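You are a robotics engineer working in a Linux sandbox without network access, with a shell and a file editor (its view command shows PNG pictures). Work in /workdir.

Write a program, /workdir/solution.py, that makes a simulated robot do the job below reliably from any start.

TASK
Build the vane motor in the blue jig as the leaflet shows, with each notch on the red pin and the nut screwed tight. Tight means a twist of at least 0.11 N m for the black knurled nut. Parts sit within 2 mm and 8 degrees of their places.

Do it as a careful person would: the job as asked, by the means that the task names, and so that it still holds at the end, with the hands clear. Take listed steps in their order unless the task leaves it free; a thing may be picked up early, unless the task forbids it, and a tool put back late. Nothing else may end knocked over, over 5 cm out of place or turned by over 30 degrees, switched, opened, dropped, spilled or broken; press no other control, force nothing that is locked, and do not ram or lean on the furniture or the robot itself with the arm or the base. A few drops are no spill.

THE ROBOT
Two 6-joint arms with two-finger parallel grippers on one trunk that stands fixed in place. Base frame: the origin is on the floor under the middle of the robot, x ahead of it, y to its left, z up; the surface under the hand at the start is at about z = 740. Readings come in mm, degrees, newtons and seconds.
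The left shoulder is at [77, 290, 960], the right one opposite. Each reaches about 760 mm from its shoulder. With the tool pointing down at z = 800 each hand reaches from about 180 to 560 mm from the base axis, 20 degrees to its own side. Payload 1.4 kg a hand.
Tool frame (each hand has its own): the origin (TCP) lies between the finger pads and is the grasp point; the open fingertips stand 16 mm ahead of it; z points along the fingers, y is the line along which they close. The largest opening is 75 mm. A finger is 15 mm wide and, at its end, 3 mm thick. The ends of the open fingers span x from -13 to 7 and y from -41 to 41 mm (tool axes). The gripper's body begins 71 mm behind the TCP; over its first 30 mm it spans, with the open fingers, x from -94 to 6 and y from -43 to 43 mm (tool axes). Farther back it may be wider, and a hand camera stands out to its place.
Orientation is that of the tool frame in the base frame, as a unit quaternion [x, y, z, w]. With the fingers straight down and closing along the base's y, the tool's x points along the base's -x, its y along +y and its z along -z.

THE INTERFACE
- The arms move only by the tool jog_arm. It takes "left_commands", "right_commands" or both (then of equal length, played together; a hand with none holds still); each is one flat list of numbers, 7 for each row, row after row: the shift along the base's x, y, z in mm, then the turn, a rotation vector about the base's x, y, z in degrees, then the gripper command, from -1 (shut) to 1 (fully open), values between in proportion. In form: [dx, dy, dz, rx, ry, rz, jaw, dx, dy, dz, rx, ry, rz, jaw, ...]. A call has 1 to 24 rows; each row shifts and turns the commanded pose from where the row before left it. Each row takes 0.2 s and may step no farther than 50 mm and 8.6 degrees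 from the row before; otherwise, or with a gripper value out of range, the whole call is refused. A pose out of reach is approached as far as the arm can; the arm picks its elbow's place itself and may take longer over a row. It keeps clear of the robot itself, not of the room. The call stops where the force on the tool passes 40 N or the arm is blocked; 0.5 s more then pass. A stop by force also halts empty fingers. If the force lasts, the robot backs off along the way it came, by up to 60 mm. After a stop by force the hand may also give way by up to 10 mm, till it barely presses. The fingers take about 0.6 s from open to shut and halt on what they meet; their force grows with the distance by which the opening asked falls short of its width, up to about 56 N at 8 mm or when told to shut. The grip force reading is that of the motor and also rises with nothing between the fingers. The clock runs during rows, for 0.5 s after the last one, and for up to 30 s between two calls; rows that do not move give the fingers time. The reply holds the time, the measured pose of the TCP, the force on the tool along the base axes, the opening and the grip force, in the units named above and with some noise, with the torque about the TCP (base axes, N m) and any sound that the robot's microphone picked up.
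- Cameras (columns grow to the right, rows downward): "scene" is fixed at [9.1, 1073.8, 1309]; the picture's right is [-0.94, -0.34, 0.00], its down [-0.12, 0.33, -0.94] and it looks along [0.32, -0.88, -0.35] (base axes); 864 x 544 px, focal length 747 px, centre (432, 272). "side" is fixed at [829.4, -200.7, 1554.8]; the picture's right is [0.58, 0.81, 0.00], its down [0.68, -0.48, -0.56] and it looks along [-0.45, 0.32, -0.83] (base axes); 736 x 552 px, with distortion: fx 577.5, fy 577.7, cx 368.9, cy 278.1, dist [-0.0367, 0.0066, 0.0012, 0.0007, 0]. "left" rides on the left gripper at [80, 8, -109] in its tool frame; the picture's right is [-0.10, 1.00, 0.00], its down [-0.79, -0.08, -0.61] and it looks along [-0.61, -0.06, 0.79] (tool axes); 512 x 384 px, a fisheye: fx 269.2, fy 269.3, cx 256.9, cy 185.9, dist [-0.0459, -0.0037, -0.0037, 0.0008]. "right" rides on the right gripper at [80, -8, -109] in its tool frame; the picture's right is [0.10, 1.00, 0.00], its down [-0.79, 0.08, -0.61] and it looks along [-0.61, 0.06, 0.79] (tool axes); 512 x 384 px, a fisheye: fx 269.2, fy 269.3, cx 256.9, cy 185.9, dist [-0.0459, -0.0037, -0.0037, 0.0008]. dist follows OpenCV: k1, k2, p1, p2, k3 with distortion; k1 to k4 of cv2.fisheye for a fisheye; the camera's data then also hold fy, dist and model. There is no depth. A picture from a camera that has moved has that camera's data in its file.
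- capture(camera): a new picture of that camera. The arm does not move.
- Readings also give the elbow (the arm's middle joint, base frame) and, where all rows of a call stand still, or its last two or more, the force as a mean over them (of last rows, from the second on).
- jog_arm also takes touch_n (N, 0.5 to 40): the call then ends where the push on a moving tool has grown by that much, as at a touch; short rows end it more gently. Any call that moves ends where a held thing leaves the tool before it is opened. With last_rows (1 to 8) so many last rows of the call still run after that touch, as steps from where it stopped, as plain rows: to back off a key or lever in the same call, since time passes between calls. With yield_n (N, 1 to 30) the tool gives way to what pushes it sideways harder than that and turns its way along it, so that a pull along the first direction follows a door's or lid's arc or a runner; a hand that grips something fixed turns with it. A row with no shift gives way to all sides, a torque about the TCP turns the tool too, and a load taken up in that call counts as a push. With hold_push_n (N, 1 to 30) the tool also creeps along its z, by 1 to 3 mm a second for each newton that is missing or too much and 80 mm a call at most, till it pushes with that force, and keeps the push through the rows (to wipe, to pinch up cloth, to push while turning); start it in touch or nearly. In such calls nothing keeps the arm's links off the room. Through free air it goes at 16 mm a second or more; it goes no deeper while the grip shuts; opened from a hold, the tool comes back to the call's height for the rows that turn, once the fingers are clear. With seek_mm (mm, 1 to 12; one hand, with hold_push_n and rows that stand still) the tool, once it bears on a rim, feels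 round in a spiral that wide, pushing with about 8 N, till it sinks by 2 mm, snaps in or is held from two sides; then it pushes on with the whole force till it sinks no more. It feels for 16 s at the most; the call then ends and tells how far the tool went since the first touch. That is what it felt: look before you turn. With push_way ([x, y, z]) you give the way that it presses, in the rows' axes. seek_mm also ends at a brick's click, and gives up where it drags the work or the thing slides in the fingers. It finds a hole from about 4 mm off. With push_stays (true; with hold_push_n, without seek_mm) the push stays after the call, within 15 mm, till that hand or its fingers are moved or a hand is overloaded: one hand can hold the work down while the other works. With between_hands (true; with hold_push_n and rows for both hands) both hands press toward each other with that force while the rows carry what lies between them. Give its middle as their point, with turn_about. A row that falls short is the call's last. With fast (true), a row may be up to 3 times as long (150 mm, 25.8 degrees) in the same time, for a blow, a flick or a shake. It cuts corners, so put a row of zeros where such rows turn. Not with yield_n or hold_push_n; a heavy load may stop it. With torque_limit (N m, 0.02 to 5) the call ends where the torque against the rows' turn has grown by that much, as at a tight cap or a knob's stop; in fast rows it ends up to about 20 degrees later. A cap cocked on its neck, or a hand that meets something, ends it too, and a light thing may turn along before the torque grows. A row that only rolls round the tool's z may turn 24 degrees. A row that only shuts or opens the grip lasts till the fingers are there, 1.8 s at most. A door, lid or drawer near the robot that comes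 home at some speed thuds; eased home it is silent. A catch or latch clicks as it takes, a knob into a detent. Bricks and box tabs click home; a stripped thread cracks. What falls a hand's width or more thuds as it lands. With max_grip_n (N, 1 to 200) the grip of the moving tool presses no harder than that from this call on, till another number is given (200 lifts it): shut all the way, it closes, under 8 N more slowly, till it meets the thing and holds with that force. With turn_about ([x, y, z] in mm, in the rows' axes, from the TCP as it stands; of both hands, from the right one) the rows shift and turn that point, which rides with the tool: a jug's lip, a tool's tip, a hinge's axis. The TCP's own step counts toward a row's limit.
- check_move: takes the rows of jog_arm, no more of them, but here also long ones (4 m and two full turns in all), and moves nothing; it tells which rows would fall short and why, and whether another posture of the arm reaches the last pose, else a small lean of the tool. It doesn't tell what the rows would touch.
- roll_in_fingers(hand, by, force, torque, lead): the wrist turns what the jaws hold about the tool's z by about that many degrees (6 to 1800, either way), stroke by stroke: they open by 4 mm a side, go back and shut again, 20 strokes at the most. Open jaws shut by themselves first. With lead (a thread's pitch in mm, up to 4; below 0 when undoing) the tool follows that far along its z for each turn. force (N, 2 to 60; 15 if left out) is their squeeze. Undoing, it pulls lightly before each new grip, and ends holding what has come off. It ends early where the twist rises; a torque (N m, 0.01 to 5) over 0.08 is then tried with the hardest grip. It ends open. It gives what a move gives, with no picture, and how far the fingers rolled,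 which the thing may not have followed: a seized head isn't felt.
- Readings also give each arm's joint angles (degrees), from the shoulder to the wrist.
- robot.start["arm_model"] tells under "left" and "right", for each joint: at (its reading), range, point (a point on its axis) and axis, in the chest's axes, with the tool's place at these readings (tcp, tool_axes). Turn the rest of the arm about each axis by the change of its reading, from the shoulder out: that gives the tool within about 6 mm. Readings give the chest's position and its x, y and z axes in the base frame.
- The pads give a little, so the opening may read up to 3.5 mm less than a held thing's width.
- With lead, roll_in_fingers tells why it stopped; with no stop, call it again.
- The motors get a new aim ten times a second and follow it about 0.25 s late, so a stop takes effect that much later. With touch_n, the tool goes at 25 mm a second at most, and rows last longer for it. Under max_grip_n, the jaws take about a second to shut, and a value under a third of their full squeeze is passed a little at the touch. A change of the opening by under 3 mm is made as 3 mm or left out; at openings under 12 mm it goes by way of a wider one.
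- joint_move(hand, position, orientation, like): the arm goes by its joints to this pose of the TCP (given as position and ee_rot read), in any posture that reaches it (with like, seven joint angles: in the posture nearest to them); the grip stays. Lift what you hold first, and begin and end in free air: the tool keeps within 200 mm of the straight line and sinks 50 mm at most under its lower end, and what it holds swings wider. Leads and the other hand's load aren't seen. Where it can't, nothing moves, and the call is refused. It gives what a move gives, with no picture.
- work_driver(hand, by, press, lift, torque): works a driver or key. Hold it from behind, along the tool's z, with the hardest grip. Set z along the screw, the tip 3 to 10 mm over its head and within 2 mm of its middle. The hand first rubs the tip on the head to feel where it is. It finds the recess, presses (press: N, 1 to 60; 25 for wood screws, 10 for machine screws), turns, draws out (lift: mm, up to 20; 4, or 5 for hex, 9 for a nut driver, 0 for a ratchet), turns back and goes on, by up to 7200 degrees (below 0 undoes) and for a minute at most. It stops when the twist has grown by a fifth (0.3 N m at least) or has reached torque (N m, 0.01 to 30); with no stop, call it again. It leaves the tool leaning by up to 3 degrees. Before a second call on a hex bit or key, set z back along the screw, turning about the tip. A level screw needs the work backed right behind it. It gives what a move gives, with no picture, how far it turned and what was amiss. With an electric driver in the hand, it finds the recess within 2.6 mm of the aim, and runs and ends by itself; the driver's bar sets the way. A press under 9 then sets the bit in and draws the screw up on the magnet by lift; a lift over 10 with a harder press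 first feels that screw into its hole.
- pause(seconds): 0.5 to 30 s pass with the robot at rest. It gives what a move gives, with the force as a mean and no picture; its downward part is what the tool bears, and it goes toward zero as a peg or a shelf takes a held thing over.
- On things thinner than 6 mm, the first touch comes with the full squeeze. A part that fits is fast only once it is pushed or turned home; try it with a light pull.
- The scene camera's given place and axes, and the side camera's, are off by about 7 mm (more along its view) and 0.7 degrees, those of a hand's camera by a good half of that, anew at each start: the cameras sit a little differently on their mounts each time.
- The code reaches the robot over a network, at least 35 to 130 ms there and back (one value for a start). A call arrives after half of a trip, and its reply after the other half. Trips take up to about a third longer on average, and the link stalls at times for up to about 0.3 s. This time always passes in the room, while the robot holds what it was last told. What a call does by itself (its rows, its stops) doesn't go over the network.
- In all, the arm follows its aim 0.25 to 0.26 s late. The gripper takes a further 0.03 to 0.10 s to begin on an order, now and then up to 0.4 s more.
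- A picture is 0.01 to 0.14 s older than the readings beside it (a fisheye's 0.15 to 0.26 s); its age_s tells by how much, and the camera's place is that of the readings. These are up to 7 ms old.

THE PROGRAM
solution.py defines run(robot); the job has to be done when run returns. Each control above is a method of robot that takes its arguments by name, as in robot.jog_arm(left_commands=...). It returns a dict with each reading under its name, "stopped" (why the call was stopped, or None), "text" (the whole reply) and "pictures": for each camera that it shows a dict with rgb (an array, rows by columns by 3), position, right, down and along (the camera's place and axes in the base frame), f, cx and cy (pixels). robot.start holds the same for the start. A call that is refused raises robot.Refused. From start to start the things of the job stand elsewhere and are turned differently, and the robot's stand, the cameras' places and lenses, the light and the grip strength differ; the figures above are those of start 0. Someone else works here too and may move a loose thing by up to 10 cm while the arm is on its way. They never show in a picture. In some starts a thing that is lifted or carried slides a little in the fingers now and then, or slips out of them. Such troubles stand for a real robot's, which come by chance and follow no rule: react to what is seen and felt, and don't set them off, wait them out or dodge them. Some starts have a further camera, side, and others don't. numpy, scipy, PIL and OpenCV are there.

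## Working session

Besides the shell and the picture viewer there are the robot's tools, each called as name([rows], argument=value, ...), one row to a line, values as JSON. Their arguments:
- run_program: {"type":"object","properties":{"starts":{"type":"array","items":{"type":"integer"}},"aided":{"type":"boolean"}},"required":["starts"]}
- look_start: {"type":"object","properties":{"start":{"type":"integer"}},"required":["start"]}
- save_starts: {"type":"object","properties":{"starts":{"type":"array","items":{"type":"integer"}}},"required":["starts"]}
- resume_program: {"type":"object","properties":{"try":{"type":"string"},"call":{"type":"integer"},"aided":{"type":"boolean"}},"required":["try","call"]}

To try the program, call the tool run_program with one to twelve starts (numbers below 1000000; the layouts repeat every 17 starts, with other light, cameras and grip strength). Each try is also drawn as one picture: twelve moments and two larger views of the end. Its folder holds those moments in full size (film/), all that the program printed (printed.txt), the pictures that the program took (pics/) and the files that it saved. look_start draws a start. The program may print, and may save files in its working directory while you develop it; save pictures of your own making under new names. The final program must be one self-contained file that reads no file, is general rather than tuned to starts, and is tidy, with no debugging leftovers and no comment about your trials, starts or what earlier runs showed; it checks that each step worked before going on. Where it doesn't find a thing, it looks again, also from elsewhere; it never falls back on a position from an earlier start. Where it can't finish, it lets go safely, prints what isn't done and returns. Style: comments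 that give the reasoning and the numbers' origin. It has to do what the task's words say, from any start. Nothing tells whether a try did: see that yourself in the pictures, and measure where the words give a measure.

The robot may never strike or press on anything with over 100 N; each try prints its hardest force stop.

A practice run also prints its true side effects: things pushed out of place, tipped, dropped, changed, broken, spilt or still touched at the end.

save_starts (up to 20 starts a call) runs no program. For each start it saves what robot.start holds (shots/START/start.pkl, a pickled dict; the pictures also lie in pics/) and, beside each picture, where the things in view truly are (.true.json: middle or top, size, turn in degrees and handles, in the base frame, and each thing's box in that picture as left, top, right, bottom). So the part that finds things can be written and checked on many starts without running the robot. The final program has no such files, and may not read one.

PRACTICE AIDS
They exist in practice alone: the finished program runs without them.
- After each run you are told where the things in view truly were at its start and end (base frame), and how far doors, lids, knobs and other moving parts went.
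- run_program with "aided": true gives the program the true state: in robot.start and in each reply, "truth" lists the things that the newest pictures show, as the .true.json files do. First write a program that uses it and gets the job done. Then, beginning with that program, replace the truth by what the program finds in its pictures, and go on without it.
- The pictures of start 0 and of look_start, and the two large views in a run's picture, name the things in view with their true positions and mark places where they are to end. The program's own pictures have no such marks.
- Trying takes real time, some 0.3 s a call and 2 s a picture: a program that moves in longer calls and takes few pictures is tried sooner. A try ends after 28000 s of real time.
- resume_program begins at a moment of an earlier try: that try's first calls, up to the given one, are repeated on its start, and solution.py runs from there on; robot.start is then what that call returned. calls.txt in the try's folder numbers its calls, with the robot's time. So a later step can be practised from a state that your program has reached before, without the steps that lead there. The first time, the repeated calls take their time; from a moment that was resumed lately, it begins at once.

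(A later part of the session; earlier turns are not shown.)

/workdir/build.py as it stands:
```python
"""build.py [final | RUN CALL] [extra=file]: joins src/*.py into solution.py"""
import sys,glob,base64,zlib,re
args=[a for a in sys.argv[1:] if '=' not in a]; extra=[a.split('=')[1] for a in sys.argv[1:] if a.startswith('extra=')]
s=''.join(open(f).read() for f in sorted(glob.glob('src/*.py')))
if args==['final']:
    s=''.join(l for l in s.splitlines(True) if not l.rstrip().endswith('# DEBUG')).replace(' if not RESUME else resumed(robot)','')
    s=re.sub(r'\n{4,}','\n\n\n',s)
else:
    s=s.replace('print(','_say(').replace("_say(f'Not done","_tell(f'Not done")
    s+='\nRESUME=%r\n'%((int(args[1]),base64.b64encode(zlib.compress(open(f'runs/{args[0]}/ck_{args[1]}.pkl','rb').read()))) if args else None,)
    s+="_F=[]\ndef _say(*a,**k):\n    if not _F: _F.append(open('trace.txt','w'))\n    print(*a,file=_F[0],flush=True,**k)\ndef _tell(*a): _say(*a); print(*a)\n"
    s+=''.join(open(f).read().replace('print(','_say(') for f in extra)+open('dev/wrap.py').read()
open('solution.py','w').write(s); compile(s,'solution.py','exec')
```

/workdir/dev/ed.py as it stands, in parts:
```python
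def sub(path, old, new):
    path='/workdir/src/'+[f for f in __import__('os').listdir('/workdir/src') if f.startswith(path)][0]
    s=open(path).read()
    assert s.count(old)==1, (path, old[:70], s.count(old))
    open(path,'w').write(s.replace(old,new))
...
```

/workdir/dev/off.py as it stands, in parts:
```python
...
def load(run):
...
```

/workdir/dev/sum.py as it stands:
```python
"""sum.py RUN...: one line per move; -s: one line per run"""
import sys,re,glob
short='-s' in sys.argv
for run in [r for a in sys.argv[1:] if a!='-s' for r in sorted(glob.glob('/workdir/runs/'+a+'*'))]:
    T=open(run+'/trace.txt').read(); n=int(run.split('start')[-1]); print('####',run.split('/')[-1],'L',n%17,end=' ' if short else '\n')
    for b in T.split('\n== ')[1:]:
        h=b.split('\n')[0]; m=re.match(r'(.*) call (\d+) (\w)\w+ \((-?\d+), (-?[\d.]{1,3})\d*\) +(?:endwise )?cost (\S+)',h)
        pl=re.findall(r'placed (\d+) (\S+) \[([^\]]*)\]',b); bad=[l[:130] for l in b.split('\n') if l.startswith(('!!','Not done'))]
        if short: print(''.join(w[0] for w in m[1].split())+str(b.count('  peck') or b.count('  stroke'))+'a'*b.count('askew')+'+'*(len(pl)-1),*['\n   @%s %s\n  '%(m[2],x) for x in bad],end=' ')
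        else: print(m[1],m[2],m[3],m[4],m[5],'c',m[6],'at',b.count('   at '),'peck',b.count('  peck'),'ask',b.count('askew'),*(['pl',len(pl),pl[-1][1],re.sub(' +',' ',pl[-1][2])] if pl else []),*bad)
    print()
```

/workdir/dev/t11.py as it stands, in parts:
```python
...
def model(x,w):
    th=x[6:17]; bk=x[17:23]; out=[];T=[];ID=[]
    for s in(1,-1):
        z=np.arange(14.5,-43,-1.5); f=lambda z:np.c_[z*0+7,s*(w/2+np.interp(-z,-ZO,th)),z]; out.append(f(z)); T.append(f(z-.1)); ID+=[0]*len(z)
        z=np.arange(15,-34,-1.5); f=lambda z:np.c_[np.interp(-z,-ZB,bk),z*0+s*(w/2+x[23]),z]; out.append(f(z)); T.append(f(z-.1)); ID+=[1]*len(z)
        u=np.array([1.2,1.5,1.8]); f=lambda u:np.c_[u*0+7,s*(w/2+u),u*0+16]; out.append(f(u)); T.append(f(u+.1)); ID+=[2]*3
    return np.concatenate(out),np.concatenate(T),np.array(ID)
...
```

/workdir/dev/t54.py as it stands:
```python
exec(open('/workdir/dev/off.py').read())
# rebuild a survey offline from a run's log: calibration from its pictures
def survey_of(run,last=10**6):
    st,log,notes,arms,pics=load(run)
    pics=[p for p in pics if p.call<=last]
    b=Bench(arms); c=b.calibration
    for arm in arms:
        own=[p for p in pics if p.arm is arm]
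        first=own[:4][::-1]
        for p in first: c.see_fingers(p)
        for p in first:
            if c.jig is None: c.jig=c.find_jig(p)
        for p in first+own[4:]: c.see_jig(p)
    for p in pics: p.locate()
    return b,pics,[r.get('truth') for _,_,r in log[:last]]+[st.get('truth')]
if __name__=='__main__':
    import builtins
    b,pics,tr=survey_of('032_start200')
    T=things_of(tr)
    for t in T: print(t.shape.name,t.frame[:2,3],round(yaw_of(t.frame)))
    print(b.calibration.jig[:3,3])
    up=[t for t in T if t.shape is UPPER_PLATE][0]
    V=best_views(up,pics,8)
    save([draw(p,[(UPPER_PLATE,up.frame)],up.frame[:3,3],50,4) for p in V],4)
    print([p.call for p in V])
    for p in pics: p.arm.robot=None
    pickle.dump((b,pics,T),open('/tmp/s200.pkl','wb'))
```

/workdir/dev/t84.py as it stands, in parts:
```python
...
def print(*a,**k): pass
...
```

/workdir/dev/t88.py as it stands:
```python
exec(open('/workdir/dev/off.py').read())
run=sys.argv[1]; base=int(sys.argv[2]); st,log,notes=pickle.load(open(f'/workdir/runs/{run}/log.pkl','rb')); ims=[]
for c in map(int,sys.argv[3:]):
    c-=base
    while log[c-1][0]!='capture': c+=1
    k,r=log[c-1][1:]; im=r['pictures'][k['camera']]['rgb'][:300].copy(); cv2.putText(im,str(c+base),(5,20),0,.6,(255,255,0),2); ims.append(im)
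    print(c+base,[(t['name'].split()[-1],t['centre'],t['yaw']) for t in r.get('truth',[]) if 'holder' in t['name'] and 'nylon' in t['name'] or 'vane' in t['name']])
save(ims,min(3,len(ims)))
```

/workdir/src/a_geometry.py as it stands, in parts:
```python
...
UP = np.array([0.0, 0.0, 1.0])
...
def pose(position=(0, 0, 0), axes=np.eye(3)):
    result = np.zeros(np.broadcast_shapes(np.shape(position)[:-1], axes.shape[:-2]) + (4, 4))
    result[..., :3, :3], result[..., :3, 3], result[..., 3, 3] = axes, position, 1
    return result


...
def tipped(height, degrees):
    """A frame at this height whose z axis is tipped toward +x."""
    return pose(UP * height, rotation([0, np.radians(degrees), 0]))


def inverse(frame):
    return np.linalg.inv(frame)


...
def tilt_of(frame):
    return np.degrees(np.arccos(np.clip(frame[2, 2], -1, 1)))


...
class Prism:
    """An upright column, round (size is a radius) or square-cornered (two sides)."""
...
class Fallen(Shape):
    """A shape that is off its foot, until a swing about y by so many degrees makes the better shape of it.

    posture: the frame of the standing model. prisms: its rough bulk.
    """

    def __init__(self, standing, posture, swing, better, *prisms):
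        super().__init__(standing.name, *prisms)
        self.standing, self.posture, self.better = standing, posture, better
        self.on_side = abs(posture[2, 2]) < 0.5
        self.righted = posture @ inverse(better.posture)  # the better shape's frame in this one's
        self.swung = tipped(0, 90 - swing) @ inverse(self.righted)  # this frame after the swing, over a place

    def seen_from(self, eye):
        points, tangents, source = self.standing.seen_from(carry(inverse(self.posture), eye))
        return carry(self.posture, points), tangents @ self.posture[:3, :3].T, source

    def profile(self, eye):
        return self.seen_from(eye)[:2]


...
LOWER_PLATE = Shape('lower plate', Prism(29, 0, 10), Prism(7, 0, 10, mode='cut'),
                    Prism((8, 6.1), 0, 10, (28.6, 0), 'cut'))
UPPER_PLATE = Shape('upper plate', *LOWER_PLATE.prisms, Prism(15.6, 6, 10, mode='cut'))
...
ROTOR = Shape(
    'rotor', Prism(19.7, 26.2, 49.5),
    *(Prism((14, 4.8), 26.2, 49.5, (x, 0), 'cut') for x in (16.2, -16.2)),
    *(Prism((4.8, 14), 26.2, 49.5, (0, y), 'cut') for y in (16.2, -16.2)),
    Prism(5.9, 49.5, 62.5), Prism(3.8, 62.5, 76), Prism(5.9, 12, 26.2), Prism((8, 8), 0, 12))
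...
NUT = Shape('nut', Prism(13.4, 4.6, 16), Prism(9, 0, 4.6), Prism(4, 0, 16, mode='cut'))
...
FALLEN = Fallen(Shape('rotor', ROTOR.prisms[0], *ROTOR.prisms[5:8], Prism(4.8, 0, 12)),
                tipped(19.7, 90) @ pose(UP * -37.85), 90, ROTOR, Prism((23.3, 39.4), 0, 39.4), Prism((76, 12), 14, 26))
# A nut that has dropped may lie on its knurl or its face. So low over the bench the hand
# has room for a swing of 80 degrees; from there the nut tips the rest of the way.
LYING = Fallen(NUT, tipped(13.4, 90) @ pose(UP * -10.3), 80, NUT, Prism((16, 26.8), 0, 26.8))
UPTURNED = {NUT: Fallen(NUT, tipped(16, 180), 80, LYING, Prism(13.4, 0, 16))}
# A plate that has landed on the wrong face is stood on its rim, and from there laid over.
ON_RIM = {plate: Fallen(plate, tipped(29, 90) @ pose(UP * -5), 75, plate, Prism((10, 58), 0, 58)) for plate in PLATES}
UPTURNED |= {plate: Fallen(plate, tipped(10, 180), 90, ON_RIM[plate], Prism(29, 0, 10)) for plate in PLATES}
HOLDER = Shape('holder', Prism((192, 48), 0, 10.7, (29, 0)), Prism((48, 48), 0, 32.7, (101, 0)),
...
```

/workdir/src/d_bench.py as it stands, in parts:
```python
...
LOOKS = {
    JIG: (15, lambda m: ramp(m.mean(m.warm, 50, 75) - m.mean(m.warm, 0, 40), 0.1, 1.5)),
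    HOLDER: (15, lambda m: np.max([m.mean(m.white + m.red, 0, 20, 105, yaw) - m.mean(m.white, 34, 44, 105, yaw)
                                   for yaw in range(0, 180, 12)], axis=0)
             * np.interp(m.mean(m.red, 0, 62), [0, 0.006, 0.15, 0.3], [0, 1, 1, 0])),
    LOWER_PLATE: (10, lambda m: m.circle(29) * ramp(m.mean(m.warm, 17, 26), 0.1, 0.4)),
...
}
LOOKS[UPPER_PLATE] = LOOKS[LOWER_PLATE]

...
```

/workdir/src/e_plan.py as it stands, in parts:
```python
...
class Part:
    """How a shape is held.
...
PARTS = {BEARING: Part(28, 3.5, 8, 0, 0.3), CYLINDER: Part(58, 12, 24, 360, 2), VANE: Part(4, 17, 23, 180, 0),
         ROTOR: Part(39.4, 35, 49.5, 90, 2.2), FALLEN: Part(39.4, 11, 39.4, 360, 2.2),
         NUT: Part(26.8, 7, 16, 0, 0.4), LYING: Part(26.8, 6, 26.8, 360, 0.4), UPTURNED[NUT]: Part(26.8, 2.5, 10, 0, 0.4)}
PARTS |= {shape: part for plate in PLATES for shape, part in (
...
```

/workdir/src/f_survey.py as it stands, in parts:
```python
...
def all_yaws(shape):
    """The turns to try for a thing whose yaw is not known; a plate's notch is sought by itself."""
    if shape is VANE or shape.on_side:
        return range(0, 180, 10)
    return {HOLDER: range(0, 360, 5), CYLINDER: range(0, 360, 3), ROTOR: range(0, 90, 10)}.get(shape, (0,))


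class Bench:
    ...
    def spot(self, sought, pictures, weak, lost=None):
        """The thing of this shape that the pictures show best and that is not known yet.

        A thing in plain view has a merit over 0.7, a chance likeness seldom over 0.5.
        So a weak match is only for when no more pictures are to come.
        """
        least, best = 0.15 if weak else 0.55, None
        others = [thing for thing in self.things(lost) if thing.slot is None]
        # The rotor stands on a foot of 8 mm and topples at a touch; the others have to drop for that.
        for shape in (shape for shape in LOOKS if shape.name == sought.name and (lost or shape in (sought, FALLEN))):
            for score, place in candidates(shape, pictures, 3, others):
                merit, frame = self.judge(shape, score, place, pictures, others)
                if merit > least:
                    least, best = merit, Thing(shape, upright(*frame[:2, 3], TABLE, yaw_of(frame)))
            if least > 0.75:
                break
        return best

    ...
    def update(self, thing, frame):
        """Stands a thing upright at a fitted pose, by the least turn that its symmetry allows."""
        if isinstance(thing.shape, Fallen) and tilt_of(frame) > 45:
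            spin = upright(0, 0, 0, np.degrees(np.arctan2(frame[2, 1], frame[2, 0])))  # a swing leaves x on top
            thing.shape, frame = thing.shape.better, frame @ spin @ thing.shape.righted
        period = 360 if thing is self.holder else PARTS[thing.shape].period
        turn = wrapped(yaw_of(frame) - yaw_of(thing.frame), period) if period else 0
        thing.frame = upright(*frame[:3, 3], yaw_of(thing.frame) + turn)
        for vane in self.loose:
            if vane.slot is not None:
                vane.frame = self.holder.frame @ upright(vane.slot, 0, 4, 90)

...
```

```bash
cd /workdir && cat dev/ed.py dev/t55.py dev/off.py | head -80
```

```text
def sub(path, old, new):
    path='/workdir/src/'+[f for f in __import__('os').listdir('/workdir/src') if f.startswith(path)][0]
    s=open(path).read()
    assert s.count(old)==1, (path, old[:70], s.count(old))
    open(path,'w').write(s.replace(old,new))
def between(path, first, last, new):
    """replaces from `first` up to (not including) `last`"""
    path='/workdir/src/'+[f for f in __import__('os').listdir('/workdir/src') if f.startswith(path)][0]
    s=open(path).read(); assert s.count(first)==1,(first,s.count(first)); a=s.index(first); b=s.index(last,a+1) if last else len(s)
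    open(path,'w').write(s[:a]+new+s[b:])
exec(open('/workdir/dev/off.py').read())
import builtins,os
V=len(sys.argv)>2 and sys.argv[2]=='v'
out=[]
def print(*a,**k):
    if a[0] in('   pockets',) or V and a[0] not in('   notch','   cal'): out.append(' '.join(map(str,a)))
runs=sys.argv[1].split(',')
for run in runs:
    st,log,notes=pickle.load(open(f'/workdir/runs/{run}/log.pkl','rb'))
    cks=sorted(int(re.findall(r'ck_(\d+)',f)[0]) for f in glob.glob(f'/workdir/runs/{run}/ck_*'))
    if cks:
        job=ck(run,cks[0]); b=job.bench; log,notes,pics=pictures_of(run,job,0,cks[0]); pics=list(pics.values())
        T=things_of([st.get('truth')]+[r.get('truth') for _,_,r in log[:cks[0]]])
    else:
        b,pics,T=pickle.load(open('/tmp/s200.pkl','rb')) if False else (None,None,None)
        src=open('/workdir/dev/t54.py').read().split("if __name__")[0].split('\n',1)[1]; exec(src)
        b,pics,tr=survey_of(run); T=things_of(tr)
    out.clear(); t0=time.time()
    m=b.take_stock(pics[:16],False); n=16
    if m is not None and len(pics)>16: m=b.take_stock(pics,True); n=len(pics)
    errs=[]
    J=upright(*[t for t in (st.get('truth') or []) if 'jig' in t['name']][0]['centre'][:2],740,0) if any('jig' in t['name'] for t in (st.get('truth') or [])) else None
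    own=[t for t in b.loose if t.slot is None]
    pairs=[(t.frame[:2,3],min((o.frame[:2,3] for o in T if o.shape is t.shape),key=lambda x:np.linalg.norm(x-t.frame[:2,3]))) for t in own if any(o.shape is t.shape for o in T)]
    X,Y=np.array(pairs)[:,0]@[1,1j],np.array(pairs)[:,1]@[1,1j]; w=np.sum((X-X.mean())*np.conj(Y-Y.mean())); w/=abs(w)
    for o in T: z=(o.frame[:2,3]@[1,1j]-Y.mean())*w+X.mean(); o.frame=upright(z.real,z.imag,740,yaw_of(o.frame)+np.degrees(np.angle(w)))
    for t in b.loose:
        if t.slot is None:
            e=min(((apart(t.frame,o.frame),wrapped(yaw_of(t.frame)-yaw_of(o.frame),360 if t.shape is HOLDER else PARTS[t.shape].period or 1)) for o in T if o.shape is t.shape),default=(99,0))
            if e[0]>4 or abs(e[1])>12: errs.append((t.shape.name,round(e[0]),round(e[1])))
    builtins.print(run,n,len(pics),m and m.name,errs,('\n' if V else ' ').join(out),round(time.time()-t0),flush=True)
import pickle,time,sys,glob,re
for f in sorted(glob.glob('/workdir/src/*.py')): exec(compile(open(f).read(),f,'exec'))
np.set_printoptions(precision=2,suppress=True,linewidth=200)
for _k,_v in (('UP_NUT',UPTURNED[NUT]),('UP_LOW',UPTURNED[LOWER_PLATE]),('UP_UPP',UPTURNED[UPPER_PLATE]),('RIM_LOW',ON_RIM[LOWER_PLATE]),('RIM_UPP',ON_RIM[UPPER_PLATE])): globals()[_k]=_v
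Thing.strayed=False; Kinematics.span=75; Kinematics.refused=[]
def load(run):
    st,log,notes=pickle.load(open(f'/workdir/runs/{run}/log.pkl','rb'))
    class R: start=st
    arms=[Arm(R,h) for h in('left','right')]; pics=[]
    for i,(name,k,r) in enumerate(log):
        if name=='capture':
            A=arms[k['camera']=='right']; p=Picture(A,r['pictures'][A.hand]); p.call=i+1; pics.append(p)
        elif 'left_position' in r:
            for A in arms: A.note(r)
    return st,log,notes,arms,pics
def draw(p,items,centre=None,half=90,scale=4,gamma=.7):
    if centre is None: x0,y0,x1,y1=0,0,512,280
    else:
        u=p.project(np.array(centre,float)[None])[0]; x0=int(np.clip(u[0]-half,0,512-2*half)); y0=int(np.clip(u[1]-half,0,384-2*half)); x1,y1=x0+2*half,y0+2*half
    im=cv2.resize(((p.rgb[y0:y1,x0:x1]/255)**gamma*255).astype(np.uint8),None,fx=scale,fy=scale,interpolation=cv2.INTER_CUBIC)
    for k,(sh,fr,*bl) in enumerate(items):
        P=usable_edges(sh,fr,p,bl[0] if bl else ())[0]
        for u in p.project(carry(fr,P))[::2]: cv2.circle(im,tuple(int(v) for v in np.round((u-[x0,y0]+.5)*scale-.5)),1,[(255,0,255),(0,255,0),(255,255,0)][k%3],-1)
    return im
def save(ims,cols,name='/workdir/pics/f.png'):
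    ims=list(ims)
    while len(ims)%cols: ims.append(ims[0]*0)
    cv2.imwrite(name,np.vstack([np.hstack(ims[i:i+cols]) for i in range(0,len(ims),cols)])[...,::-1])
import io
def ck(run,n):
    n=max(c for c in (int(re.findall(r'ck_(\d+)',f)[0]) for f in glob.glob(f'/workdir/runs/{run}/ck_*')) if c<=n)
    class U(pickle.Unpickler):
        def persistent_load(s,k): return globals().get(k)
    return U(open(f'/workdir/runs/{run}/ck_{n}.pkl','rb')).load()[0]
def pictures_of(run,job,first=0,last=10**6):
    st,log,notes=pickle.load(open(f'/workdir/runs/{run}/log.pkl','rb')); pics={}
    for i,(name,k,r) in enumerate(log):
        if name=='capture':
            if first<=i+1<=last: A=job.arms[k['camera']=='right']; pics[i+1]=Picture(A,r['pictures'][A.hand]); pics[i+1].truth=r.get('truth')
```

```bash
cd /workdir && cat > /tmp/e1.py <<'E'
exec(open('/workdir/dev/ed.py').read())
sub('a','''    """A shape that is off its foot, until a swing about y by so many degrees makes the better shape of it.

    posture: the frame of the standing model. prisms: its rough bulk.
    """

    def __init__(self, standing, posture, swing, better, *prisms):
        super().__init__(standing.name, *prisms)
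        self.standing, self.posture, self.better = standing, posture, better
        self.on_side = abs(posture[2, 2]) < 0.5
        self.righted = posture @ inverse(better.posture)  # the better shape's frame in this one's
        self.swung = tipped(0, 90 - swing) @ inverse(self.righted)  # this frame after the swing, over a place
''','''    """A shape that is off its foot, until a swing about y makes the better shape of it.

    posture: the frame of the standing model. short: the degrees that the swing leaves it to tip
    by itself. prisms: its rough bulk.
    """

    def __init__(self, standing, posture, short, better, *prisms):
        super().__init__(standing.name, *prisms)
        self.standing, self.posture, self.better = standing, posture, better
        self.on_side = abs(posture[2, 2]) < 0.7
        self.righted = posture @ inverse(better.posture)  # the better shape's frame in this one's
        self.swung = tipped(0, short) @ inverse(self.righted)  # this frame after the swing, over a place
''')
sub('a','''pose(UP * -37.85), 90, ROTOR, Prism((23.3, 39.4), 0, 39.4), Prism((76, 12), 14, 26))
''','''pose(UP * -37.85), 0, ROTOR, Prism((23.3, 39.4), 0, 39.4), Prism((76, 12), 14, 26))
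# It also balances on its body's rim and one end, 31 degrees off level; from there it is first laid level.
PROPPED = Fallen(FALLEN.standing, tipped(22.9, 121) @ pose(UP * -37.85), 0, FALLEN,
                 Prism((40, 39.4), 0, 45.8), Prism((70, 12), 0, 45.8))
''')
sub('a',"pose(UP * -10.3), 80, NUT,","pose(UP * -10.3), 10, NUT,")
sub('a',"tipped(16, 180), 80, LYING","tipped(16, 180), 10, LYING")
sub('a',"pose(UP * -5), 75, plate","pose(UP * -5), 15, plate")
sub('a',"tipped(10, 180), 90, ON_RIM","tipped(10, 180), 0, ON_RIM")
sub('d',"LOOKS[UPPER_PLATE] = LOOKS[LOWER_PLATE]","LOOKS[UPPER_PLATE], LOOKS[PROPPED] = LOOKS[LOWER_PLATE], LOOKS[FALLEN]")
sub('e',"FALLEN: Part(39.4, 11, 39.4, 360, 2.2),\n","FALLEN: Part(39.4, 11, 39.4, 360, 2.2), PROPPED: Part(39.4, 14, 46, 360, 2.2),\n")
sub('f',"return range(0, 180, 10)","return range(0, 360 if shape is PROPPED else 180, 10)")
sub('f',"(lost or shape in (sought, FALLEN))","(lost or sought in (shape, ROTOR))")
sub('f',"and tilt_of(frame) > 45:","and tilt_of(frame) > 22:")
E
python3 /tmp/e1.py && python3 dev/t55.py 045_start245 v | cut -c1-150 | grep -v "bearing\|plate\|nut\|holder\|cylinder"
```

```text
045_start245 36 36 None [('rotor', 99, 0)]   jig views [15, 14]
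     rotor [373.   47.5] 0.4 [(0.3, 74), (0.28, 32)]  0.19
     rotor [286.   65.5] 0.22 [(0.41, 46), (0.17, 88)]  0.02
     rotor [ 208.  -207.5] 0.2 [(0.23, 41), (0.23, 80)]  -0.06
    fallen rotor [371.5  49. ] 1.11 [(0.37, 99), (0.32, 122)] [0.38 0.31] -0.12
    fallen rotor [373.  -45.5] 1.09 [(0.4, 83), (0.4, 84)] [0.35 0.35] -0.21
    fallen rotor [610. 190.] 1.06 [(0.48, 40), (0.52, -134)] [0.52 0.48] 0.29
    fallen rotor [371.5  49. ] 1.11 [(0.43, -79), (0.28, 146)] [0.36 0.24] -0.17
    fallen rotor [373.  -45.5] 1.09 [(0.37, 85), (0.39, 86)] [0.39 0.32] -0.09
    fallen rotor [610. 190.] 1.06 [(0.58, -28), (0.47, 178)] [0.57 0.51] 0.45
     rotor [373.   47.5] 0.4 [(0.3, 74), (0.28, 32)]  0.19
     rotor [286.   65.5] 0.22 [(0.41, 46), (0.17, 88)]  0.02
     rotor [ 208.  -207.5] 0.2 [(0.23, 41), (0.23, 80)]  -0.06
    fallen rotor [371.5  49. ] 1.11 [(0.37, 99), (0.32, 122)] [0.38 0.31] -0.12
    fallen rotor [373.  -45.5] 1.09 [(0.4, 83), (0.4, 84)] [0.35 0.35] -0.21
    fallen rotor [610. 190.] 1.06 [(0.48, 40), (0.52, -134)] [0.52 0.48] 0.29
    fallen rotor [371.5  49. ] 1.11 [(0.43, -79), (0.28, 146)] [0.36 0.24] -0.17
    fallen rotor [373.  -45.5] 1.09 [(0.37, 85), (0.39, 86)] [0.39 0.32] -0.09
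    fallen rotor [610. 190.] 1.06 [(0.58, -28), (0.47, 178)] [0.57 0.51] 0.45
  jig views [15, 14]
     rotor [373.   47.5] 0.23 [(0.3, 74), (0.37, 62)]  0.07
     rotor [521.5 -60.5] 0.21 [(0.32, 19), (0.28, 19)]  0.01
     rotor [325.   11.5] 0.21 [(0.23, 40), (0.33, 12)]  -0.01
    fallen rotor [373.  79.] 1.17 [(0.38, 67), (0.48, -7)] [0.39 0.33] -0.1
    fallen rotor [610.  179.5] 1.09 [(0.42, -91), (0.42, -91)] [0.43 0.41] 0.04
    fallen rotor [494.5 -54.5] 1.06 [(0.44, 121), (0.49, -30)] [0.46 0.42] 0.13
    fallen rotor [373.  79.] 1.17 [(0.72, -81), (0.63, -78)] [0.71 0.7 ] 0.88
    fallen rotor [610.  179.5] 1.09 [(0.59, 168), (0.7, 172)] [0.52 0.58] 0.49
    fallen rotor [494.5 -54.5] 1.06 [(0.38, -174), (0.47, -12)] [0.37 0.46] 0.11
   pockets [np.float64(0.02), np.float64(0.36)] 170
```

```bash
cd /workdir && ls runs/045_start245 | grep ck_ && python3 build.py 045_start245 116
```

```text
ck_104.pkl
ck_116.pkl
ck_76.pkl
ck_87.pkl
ck_97.pkl
```

resume_program(try="045_start245", call=116, aided=true)

```text
start 245: the program ran to its end; ended at 1220 s after 443 calls; force stops 0; side effects: none; picture: runs/046_start245/film.png
truly, at the start (base frame, mm): ball bearing middle [544.0, 148.0, 744.0], turned -94.0 degrees; bronze end plate middle [439.0, 205.0, 745.0], turned -78.0 degrees; ball bearing middle [372.0, 25.0, 744.0], turned -138.0 degrees; bronze end plate middle [540.0, 62.0, 745.0], turned 125.0 degrees; dark motor cylinder middle [273.0, 35.0, 752.0], turned -19.0 degrees; slotted rotor middle [362.0, 47.0, 778.0], turned 122.0 degrees; fibre vane middle [477.0, -74.0, 755.0], turned -102.0 degrees; fibre vane middle [444.0, -67.0, 755.0], turned -102.0 degrees; fibre vane middle [411.0, -60.0, 755.0], turned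 -102.0 degrees; fibre vane middle [377.0, -53.0, 755.0], turned -102.0 degrees; black knurled nut middle [387.0, -198.0, 748.0], turned 153.0 degrees; nylon parts holder middle [456.0, -70.0, 756.0], turned 78.0 degrees; fine P400 sanding disc middle [540.0, 373.0, 761.0], turned 115.0 degrees; yellow-taped bundle middle [135.0, -480.0, 758.0], turned -179.0 degrees; leaflet middle [700.0, 37.0, 873.0], turned -90.0 degrees
truly, at the end (base frame, mm): ball bearing middle [450.0, 100.0, 807.0], turned -5.0 degrees; bronze end plate middle [450.0, 100.0, 769.0], turned -90.0 degrees; ball bearing middle [450.0, 100.0, 765.0], turned -17.0 degrees; bronze end plate middle [450.0, 100.0, 803.0], turned -89.0 degrees; dark motor cylinder middle [450.0, 100.0, 786.0], turned -90.0 degrees; slotted rotor middle [450.0, 100.0, 786.0], turned 86.0 degrees; fibre vane middle [448.0, 83.0, 785.0], turned -94.0 degrees; fibre vane middle [434.0, 101.0, 785.0], turned 176.0 degrees; fibre vane middle [464.0, 99.0, 785.0], turned -4.0 degrees; fibre vane middle [451.0, 114.0, 785.0], turned 86.0 degrees; black knurled nut middle [450.0, 100.0, 819.0], turned -120.0 degrees; yellow-taped bundle middle [135.0, -480.0, 758.0], turned -179.0 degrees; red-taped bundle middle [65.0, -480.0, 758.0], turned -180.0 degrees; blue tray middle [370.0, 572.0, 771.0], turned -90.0 degrees; fine P400 sanding disc middle [540.0, 373.0, 761.0], turned 115.0 degrees; blue-taped bundle middle [-5.0, -480.0, 758.0], turned 179.0 degrees
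calls 443 cpu 201
```

```bash
cd /workdir && python3 dev/sum.py -s 046; grep -v "cal \|notch \|   jig " runs/046_start245/trace.txt | awk '/^== cylinder/{exit} {print}' | cut -c1-200 | head -90
```

```text
#### 046_start245 L 7 roif0 
   @140 !! the rotor is not where it was
   roif0 roif0 roif0 r0 
   @185 !! the rotor is not where it was
   roif0 roif0 r1 c1 v1 v1+ v1 v8 up0 up0 up1 b0 
   @396 !! the bearing is not where it was
   b1 n1 s13 
== rotor off its foot call 116 left (24, 3.0)  cost 11.5 at [610. 182.] to [316. -44. 740.] yaws [0, 45]
   ends 5 0.33 0.02
   ends -174 0.38 0.12
Trying again, because the rotor is not where it was.
!! the rotor is not where it was
   drift 0.3 45
     rotor [469. -11.] 0.49 [(0.39, 42), (0.59, 19)]  0.48
     rotor [515.5 -50. ] 0.34 [(0.3, 72), (0.48, 42)]  0.23
     rotor [361.  143.5] 0.33 [(0.29, -3), (0.0, 0)]  -0.03
    fallen rotor [617.5 190. ] 1.09 [(0.35, -157), (0.42, 113)] [0.36 0.34] -0.17
    fallen rotor [610.   47.5] 0.96 [(0.33, -168), (0.42, -83)] [0.43 0.43] 0.03
    fallen rotor [518.5  74.5] 0.9 [(0.49, 79), (0.41, 33)] [0.39 0.34] -0.09
    fallen rotor [617.5 190. ] 1.09 [(0.47, -176), (0.27, 108)] [0.39 0.26] -0.08
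    fallen rotor [610.   47.5] 0.96 [(0.32, 147), (0.45, 59)] [0.42 0.38] 0.01
    fallen rotor [518.5  74.5] 0.9 [(0.39, 26), (0.37, 94)] [0.38 0.39] -0.08
     rotor [469. -11.] 0.49 [(0.39, 42), (0.59, 19)]  0.48
     rotor [515.5 -50. ] 0.34 [(0.3, 72), (0.48, 42)]  0.23
     rotor [361.  143.5] 0.33 [(0.29, -3), (0.0, 0)]  -0.03
    fallen rotor [617.5 190. ] 1.09 [(0.35, -157), (0.42, 113)] [0.36 0.34] -0.17
    fallen rotor [610.   47.5] 0.96 [(0.33, -168), (0.42, -83)] [0.43 0.43] 0.03
    fallen rotor [518.5  74.5] 0.9 [(0.49, 79), (0.41, 33)] [0.39 0.34] -0.09
    fallen rotor [617.5 190. ] 1.09 [(0.47, -176), (0.27, 108)] [0.39 0.26] -0.08
    fallen rotor [610.   47.5] 0.96 [(0.32, 147), (0.45, 59)] [0.42 0.38] 0.01
    fallen rotor [518.5  74.5] 0.9 [(0.39, 26), (0.37, 94)] [0.38 0.39] -0.08
     rotor [391.  -30.5] 0.35 [(0.5, 37), (0.36, 46)]  0.28
     rotor [428.5 -26. ] 0.31 [(0.35, 73), (0.44, 36)]  0.21
     rotor [362.5  92.5] 0.31 [(0.56, 0), (0.31, 51)]  0.24
    fallen rotor [371.5  80.5] 1.18 [(0.57, -25), (0.46, 14)] [0.52 0.47] 0.29
    fallen rotor [616. 190.] 1.12 [(0.36, 7), (0.46, 114)] [0.39 0.37] -0.09
    fallen rotor [494.5 -53. ] 1.03 [(0.59, -88), (0.37, -46)] [0.48 0.5 ] 0.23
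    fallen rotor [371.5  80.5] 1.18 [(0.74, -79), (0.54, 97)] [0.76 0.61] 1.01
    fallen rotor [616. 190.] 1.12 [(0.46, -176), (0.36, 131)] [0.39 0.32] -0.09
    fallen rotor [494.5 -53. ] 1.03 [(0.39, 107), (0.34, 141)] [0.4  0.41] -0.02
== rotor off its foot call 140 left (0, 1.0)  cost 0.1 at [372.  85.] to [376.  28. 740.] yaws [-79, 0]
   ends -79 0.66 0.66
   ends 103 0.4 0.88
Trying again, because the rotor is not where it was.
!! the rotor is not where it was
     rotor [409.  -24.5] 0.32 [(0.23, 85), (0.53, 46)]  0.2
     rotor [382.  67.] 0.3 [(0.31, 48), (0.24, 76)]  0.08
     rotor [268.   59.5] 0.3 [(0.39, -3), (0.21, 3)]  0.1
    fallen rotor [373.  79.] 1.13 [(0.42, -159), (0.33, 124)] [0.32 0.34] -0.25
    fallen rotor [494.5 -54.5] 1.05 [(0.37, -173), (0.52, -15)] [0.44 0.46] 0.12
    fallen rotor [388.  -30.5] 0.96 [(0.58, -102), (0.6, -36)] [0.42 0.42] 0.01
    fallen rotor [373.  79.] 1.13 [(0.74, -79), (0.63, -82)] [0.72 0.71] 0.89
    fallen rotor [494.5 -54.5] 1.05 [(0.35, 172), (0.35, 102)] [0.51 0.45] 0.26
    fallen rotor [388.  -30.5] 0.96 [(0.54, -14), (0.45, 126)] [0.48 0.32] 0.19
== rotor off its foot call 149 left (0, 1.0)  cost 4.1 at [372.  85.] to [376.  28. 740.] yaws [-79, 0]
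   ends -81 0.66 0.66
   ends 103 0.34 0.71
   ends -78 0.57 0.57
   ends 103 0.3 0.58
   at [-0.1  0.2  0.8] [ 0.  -0.  -0.3]
   gripped 39.4 50.0
   held 119 0.6 [-0.5  0.1 -0.3  0.2 -0.2 -0. ] total [-0.6  0.1  0.7  0.2 -0.2 -0.2]  0.6
  set down [ 0.8  0.5  1.7  0.  -0.1  0.1] [-3.3, 3.1, 7.7] [ 46.  34. 116.  12. 110.  45.]
== rotor off its foot call 162 left (0, 1.0)  cost 9.2 at [365.  28.] to [316. -44. 740.] yaws [0, 45]
   ends -1 0.7 0.2
   ends 177 0.71 0.24
   ends -2 0.66 0.54
   ends 176 0.56 0.05
   at [ 1.  -1.6 -0.4] [-0.2 -0.4 -0. ]
   gripped 39.4 50.6
   held 146 0.62 [0.7 0.1 0.3 0.1 1.3 0.2] total [ 1.9  0.1 -0.2  0.   1.7  0.2]  0.62
  set down [ 0.4 -0.6  1.8 -0.1 -0.1 -0. ] [-0.9, 2.1, 4.6] [47. 46. 90. 47. 89. 96.]
== rotor off its foot call 173 left (-30, -1.5)  cost 6.1 at [316. -45.] to [364.   8. 778.] yaws [45, -90]
   ends 46 0.62 0.76
   ends -135 0.66 0.26
   ends 45 0.61 0.98
   ends -136 0.67 0.29
   at [-0.2 -0.4 -0.4] [ 0.1 -0.   0.3]
   gripped 39.4 49.7
   held 151 0.47 [-0.5  0.1 -0.3 -0.2 -1.5  0.5] total [ 0.1  0.1 -0.6 -0.3 -1.3  0.9]  0.47
   held 152 0.52 [-0.7  0.1 -0.4 -0.2 -1.7  0.5] total [-0.1  0.1 -0.7 -0.3 -1.6  0.9] anew 0.47
   held 155 0.55 [ 1.4  0.1  0.7 -0.3  1.1  0.6] total [ 2.   0.1  0.4 -0.4  1.2  1. ] anew 0.5
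  set down [-1.2 -3.9  1.7 -1.7  0.2 -0.9] [-2.9, 0.1, 3.0] [ 23.  35. 130. -18.  32. -43.]
== rotor call 185 left (0, 1.0)  cost 0.1 at [363.  23.] to [461. 100. 748.] yaws [-109, 72]
Trying again, because the rotor is not where it was.
!! the rotor is not where it was
     rotor [467.5 170.5] 0.35 [(0.35, 50), (0.34, 60)]  0.2
     rotor [272.5  61. ] 0.29 [(0.41, 75), (0.15, 53)]  0.07
     rotor [320.5  49. ] 0.29 [(0.28, 73), (0.22, 87)]  0.04
    fallen rotor [361.  58.] 1.18 [(0.75, 55), (0.65, 52)] [0.72 0.72] 0.89
    fallen rotor [373.  -45.5] 1.03 [(0.34, 78), (0.32, -24)] [0.32 0.35] -0.22
    fallen rotor [496.  -54.5] 1.0 [(0.52, -11), (0.38, -173)] [0.47 0.38] 0.16
== rotor off its foot call 194 left (0, 1) endwise cost 9.2 at [362.  61.] to [316. -44. 740.] yaws [-38, -45]
   ends 54 0.63 0.42
   ends -127 0.63 0.39
   ends 54 0.69 0.76
   ends -127 0.59 0.22
```

```bash
cd /workdir && grep -v "cal \|notch \|   jig " runs/046_start245/trace.txt | awk '/^== cylinder/{exit} {print}' | cut -c1-200 | tail -n +91; python3 - <<'E'
import pickle
s,log,notes=pickle.load(open('runs/046_start245/log.pkl','rb'))
last=None
for i,(n,k,r) in enumerate(log[:125]):
    for t in r.get('truth') or []:
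        if 'rotor' in t['name']:
            x=(t['centre'],t['yaw'],t['tilt'])
            if x!=last: print(i+117,n,r.get('clock'),x,r.get('left_position'),r.get('left_grip_width'))
            last=x
print([(i+117,n[0]) for i,(n,k,r) in enumerate(log[55:75],55)])
E
```

```text
   at [ 0.3 -0.3 -1.1] [0. 0. 0.]
   gripped 23.4 49.2
   held 137 0.61 [ 0.1  0.1  0.  -0.1 -0.2  0.3] total [ 0.3  0.1 -0.8 -0.2 -0.4  0.3]  0.61
  set down [ 1.  -3.   2.3 -0.7 -0.4  0. ] [-0.9, 0.5, 3.4] [51. 55. 69. 59. 87. 11.]
== rotor off its foot call 205 left (-30, -1.5)  cost 6.1 at [317. -47.] to [364.   8. 778.] yaws [45, -90]
   ends 46 0.7 1.34
   ends -135 0.68 0.07
   ends 46 0.72 0.5
   ends -133 0.69 0.07
   at [-0.7  0.3 -1.1] [ 0.3  0.1 -0. ]
   gripped 39.4 50.5
   held 150 0.62 [ 0.3 -0.   0.2 -0.   0.  -0. ] total [-0.  -0.  -1.   0.3  0.1  0. ]  0.62
  set down [ 0.3 -3.9  1.8 -2.  -0.3 -1. ] [-1.7, 1.6, 3.7] [ 24.  35. 130. -19.  33. -44.]
== rotor call 217 left (0, 1.0)  cost 0.1 at [365.  23.] to [461. 100. 748.] yaws [-109, 72]
   at [-0.5  1.7 -0.2] [-0.5 -0.1  0.2]
   gripped 39.4 50.0
   held 187 0.74 [-0.6 -0.1 -0.3  0.5 -0.6 -0.1] total [-0.5 -0.1 -0.5  0.4  0.   0.1]  0.74
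   held 189 0.48 [ 1.   0.   0.7  0.5 -1.2  0. ] total [ 0.5 -0.1  0.2  0.9 -1.2  0.1]  0.24
   held 193 0.62 [1.1 0.1 3.  0.1 0.  1.8] total [0.6 0.  2.5 0.5 0.1 1.9] anew 0.27
   held 193 0.69 [ 0.2 -0.2  4.2  0.5 -0.6  0.9] total [-0.3 -0.3  3.7  0.9 -0.6  1. ] anew 0.59
   held 191 0.53 [ 1.2  0.1  0.9  0.5 -1.1  1.1] total [ 0.7 -0.   0.4  0.9 -1.1  1.2]  0.24
   held 194 0.66 [ 1.1  0.1  2.9  0.2 -0.1  1.6] total [ 0.6 -0.   2.4  0.6 -0.   1.7] anew 0.32
   held 193 0.71 [ 0.3 -0.3  4.3  0.5 -0.4  0.7] total [-0.2 -0.4  3.8  1.  -0.3  0.8] anew 0.58
  over 26 [ 0.6  1.9 28.8  0.7  0.1 -0. ] [0. 0.]  
  peck [-0.4  1.8 18.9  1.3  0.  -0.1] [-3.3, 1.5, -1.9]
  lower [-1.5  0.4  8.1  0.1  0.2 -0.1] [1.3, -0.7, -0.9]
  lower [-0.1 -0.1 -0.2 -0.1  0.3  0.1] [0.4, 0.2, 2.5]
   held 186 0.36 [0.1 0.4 0.1 0.1 0.8 1.8] total [-0.4  0.3 -0.4  0.5  0.8  1.9]  0.34
   held 194 0.66 [ 1.1  0.2  2.9  0.3 -0.1  1.4] total [ 0.6  0.1  2.4  0.7 -0.   1.5] anew 0.32
   held 192 0.65 [ 0.3  0.1  4.2  0.2 -0.1  1.4] total [-0.2 -0.   3.7  0.7 -0.1  1.5] anew 0.53
  placed 189 0.71 [-0.4 -0.1  0.6 -0.5  0.5 -1.4] [([450.0, 100.0, 786.0], 89.0, 0)]
117 jog_arm 270.4 ([361.0, 83.0, 763.0], -144.0, 121) [595.3, 185.3, 852.7] 74.9
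156 jog_arm 384.3 ([360.0, 83.0, 763.0], -145.0, 121) [357.9, 90.9, 769.0] 39.4
158 jog_arm 389.9 ([349.0, 33.0, 767.0], -90.0, 91) [347.1, 38.6, 768.6] 39.4
160 jog_arm 392.6 ([352.0, 30.0, 760.0], -91.0, 90) [351.3, 37.0, 760.2] 39.4
161 jog_arm 395.6 ([352.0, 29.0, 760.0], -91.0, 90) [351.4, 36.3, 800.5] 53.4
170 jog_arm 423.3 ([305.0, -42.0, 769.0], -46.0, 88) [308.9, -34.4, 777.0] 39.4
171 jog_arm 425.3 ([305.0, -43.0, 760.0], -45.0, 88) [309.5, -34.3, 767.3] 39.4
172 jog_arm 428.1 ([305.0, -42.0, 760.0], -44.0, 90) [309.8, -33.8, 804.3] 53.4
181 jog_arm 450.6 ([341.0, 31.0, 882.0], 147.0, 13) [343.7, 39.8, 889.7] 39.4
182 jog_arm 452.9 ([346.0, 35.0, 785.0], 142.0, 5) [346.9, 44.4, 790.8] 39.4
183 jog_arm 454.7 ([350.0, 29.0, 778.0], 141.0, 6) [350.9, 39.5, 783.2] 39.4
184 jog_arm 457.7 ([349.0, 62.0, 760.0], 145.0, 90) [351.7, 37.5, 822.5] 53.4
199 jog_arm 508.1 ([349.0, 62.0, 760.0], 144.0, 90) [348.1, 66.5, 783.6] 42.9
200 jog_arm 509.5 ([348.0, 62.0, 760.0], 144.0, 90) [348.2, 66.7, 783.9] 23.4
202 jog_arm 513.6 ([305.0, -44.0, 770.0], 135.0, 90) [306.1, -36.5, 797.4] 23.4
203 jog_arm 515.6 ([305.0, -45.0, 760.0], 135.0, 90) [306.9, -36.7, 786.8] 23.4
211 jog_arm 536.5 ([305.0, -44.0, 760.0], 136.0, 90) [314.4, -35.6, 773.0] 39.4
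213 jog_arm 542.1 ([342.0, 26.0, 881.0], -72.0, 12) [343.4, 38.8, 887.3] 39.4
214 jog_arm 544.5 ([347.0, 32.0, 784.0], -77.0, 2) [347.1, 44.9, 787.6] 39.4
215 jog_arm 546.3 ([352.0, 26.0, 778.0], -78.0, 2) [352.2, 39.0, 780.7] 39.4
216 jog_arm 549.0 ([353.0, 25.0, 778.0], -78.0, 0) [354.3, 38.1, 818.9] 53.4
223 jog_arm 563.1 ([354.0, 25.0, 778.0], -79.0, 1) [353.7, 35.4, 790.0] 39.4
225 jog_arm 568.9 ([429.0, 87.0, 880.0], 71.0, 0) [432.0, 91.4, 893.1] 39.4
226 jog_arm 571.1 ([448.0, 97.0, 823.0], 86.0, 2) [451.1, 102.7, 840.1] 39.4
228 jog_arm 573.1 ([449.0, 101.0, 815.0], 88.0, 1) [452.5, 105.7, 832.0] 39.4
230 jog_arm 575.4 ([450.0, 100.0, 805.0], 88.0, 2) [453.2, 104.6, 822.1] 39.4
231 jog_arm 577.2 ([450.0, 100.0, 794.0], 89.0, 1) [453.4, 103.7, 811.1] 39.4
232 jog_arm 578.7 ([450.0, 100.0, 786.0], 89.0, 0) [453.6, 105.2, 802.7] 39.4
[(172, 'j'), (173, 'j'), (174, 'j'), (175, 'c'), (176, 'j'), (177, 'c'), (178, 'j'), (179, 'j'), (180, 'c'), (181, 'j'), (182, 'j'), (183, 'j'), (184, 'j'), (185, 'j'), (186, 'j'), (187, 'c'), (188, 'j'), (189, 'j'), (190, 'c'), (191, 'j')]
```

```bash
cd /workdir && grep -v "cal \|notch \|   jig " runs/046_start245/trace.txt | awk '/^== upper plate/{p=1} /^== nut/{exit} p' | cut -c1-200; grep  "check bearing" runs/046_start245/trace.txt; grep -A8 "^== bearing call 397" runs/042_start232/trace.txt | cut -c1-200; cd /workdir; python3 dev/t88.py 046_start245 116 398 402 406 >/dev/null
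```

```text
== upper plate call 363 left (16, 2.333333333333333)  cost 4.3 at [553.  62.] to [461. 100. 798.] yaws [-61, 84]
   drift 0.4 30
== upper plate call 368 left (24, 3.0)  cost 3.5 at [553.  60.] to [461. 100. 798.] yaws [-67, 78]
   drift 0.4 43
== upper plate call 372 left (24, 3.0)  cost 4.7 at [554.  62.] to [461. 100. 798.] yaws [-67, 78]
   at [1.9 1.7 3.6] [-0.2 -0.6  0. ]
   at [2.1 0.4 4.8] [-0.1 -0.3 -0.1]
   at [ 0.8 -0.5  1. ] [-0.1 -0.2 -0.1]
   gripped 56.6 50.3
   held 229 0.81 [-0.4 -0.1 -0.2 -0.   0.2 -0.1] total [ 0.4 -0.1  0.9  0.1  0.4 -0.1]  0.81
   held 229 0.84 [-0.1 -0.   0.  -0.1  0.   0. ] total [ 0.2 -0.1  1.   0.   0.4 -0.1]  0.82
   held 229 0.79 [-0.1  0.   0.  -0.1 -0.   0. ] total [ 0.2 -0.   1.   0.   0.3 -0.1]  0.77
  over 12.5 [ 0.3 -0.7 21.4 -0.4  0.7 -0.2] [0. 0.]  
  peck [ 1.6  0.2 10.4  0.4  0.2  0. ] [-4.2, 2.8, -0.5]
  lower [ 0.1 -0.4 -0.5  0.  -0.2 -0.1] [0.8, 0.7, 0.4]
   held 228 0.72 [-0.  -0.  -0.1  0.1  0.2 -0.2] total [ 0.4 -0.1  0.8  0.2  0.6 -0.3]  0.71
  placed 217 0.83 [ 0.3 -0.  -0.5 -0.8  0.2  0.9] [([450.0, 100.0, 769.0], -90.0, 180), ([450.0, 99.0, 803.0], -90.0, 0)]
== bearing call 396 left (0, 1.0)  cost 0.3 at [556. 149.] to [461. 100. 803.] yaws [90, -138]
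   drift 0.5 38
Trying again, because the bearing is not where it was.
!! the bearing is not where it was
   drift 0.3 43
     bearing [556.  146.5] 0.74 [(0.93, 0), (0.75, 0)]  1.17
     bearing [634.  170.5] 0.2 [(0.45, 0), (0.56, 0)]  0.25
     bearing [434.5 160. ] 0.15 [(0.23, 0), (0.14, 0)]  -0.12
== bearing call 412 left (16, 2.333333333333333)  cost 1.5 at [557. 148.] to [461. 100. 803.] yaws [-54, 36]
   drift 0.4 44
   felt 149 0.9 [-1.3  0.9  1.8  0.   0.1 -0. ] level 740.3 [1.4, -0.4, 4.9]
   at [1.4 1.1 4.3] [ 0.  -0.5  0. ]
   at [2.2 0.7 4.3] [-0.1 -0.4 -0.1]
   at [ 0.  -0.4  2.4] [-0.  -0.1 -0. ]
   at [1.8 1.4 5.3] [-0.1 -0.6  0. ]
   at [1.9 0.9 4.6] [-0.2 -0.7 -0.2]
   at [ 0.6 -0.1  0.3] [ 0.1  0.1 -0.1]
   gripped 26.1 50.3
   held 106 0.95 [-0.3  0.  -0.1  0.1  0.5 -0.1] total [ 0.5  0.  -0.1  0.1  0.5 -0.2]  0.95
   held 106 0.84 [-0.1 -0.1 -0.  -0.1 -0.9  0.1] total [ 0.4 -0.  -0.1 -0.1 -0.3 -0.1]  0.81
   held 105 0.78 [-0.  -0.   0.  -0.3 -0.4  0.3] total [ 0.5  0.  -0.1 -0.3  0.1  0.1]  0.78
  over 7.5 [-0.1 -0.  12.4  0.5  0.  -0.4] [0. 0.]  
  peck [ 0.   0.8  2.7  1.  -0.3 -0. ] [-1.9, 1.0, 1.0]
  lower [-0.8  0.1  1.7 -0.1  0.2 -0.1] [5.2, -2.5, 0.9]
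   held 106 0.64 [ 0.1  0.   0.  -0.5 -0.8  0.4] total [ 0.6  0.  -0.1 -0.5 -0.3  0.2]  0.63
  placed 111 0.78 [-0.   0.2 -0.2  0.9  0.1 -0. ] [([450.0, 100.0, 807.0], -5.0, 0), ([450.0, 100.0, 765.0], -17.0, 0)]
   check bearing 51 0.8 [ 0.5  0.8 -0.9 -0.   0.  -0. ] z 739.1 notch 0.84
   check bearing 222 0.44 [ 0.9  0.4 -1.2  0.1  0.  -0. ] z 737.9 notch 0.58
   check bearing 221 0.94 [ 0.1 -0.5 -2.  -0.   0.  -0. ] z 738.0 notch 0.94
   check bearing 145 0.97 [-0.9 -0.5  0.4 -0.2  0.   0. ] z 738.5 notch 0.93
== bearing call 397 left (-8, 0.33333333333333337)  cost 1.5 at [549.  62.] to [458.  -7. 803.] yaws [90, -151]
   drift 46.8 27
   check bearing 210 0.41 [-12.2 -15.1  -0.3   0.    0.    0. ] z 738.6 notch 0.4
Trying again, because the bearing is not where it was.
!! the bearing is not where it was
     bearing [536.5  35.5] 0.36 [(0.82, 0), (0.9, 0)]  0.76
     bearing [484. -68.] 0.2 [(0.2, 0), (0.5, 0)]  0.19
     bearing [629.5  82. ] 0.17 [(0.54, 0), (0.58, 0)]  0.25
== bearing call 412 left (24, 3.0)  cost 2.3 at [537.  37.] to [458.  -7. 803.] yaws [-6, -103]
```

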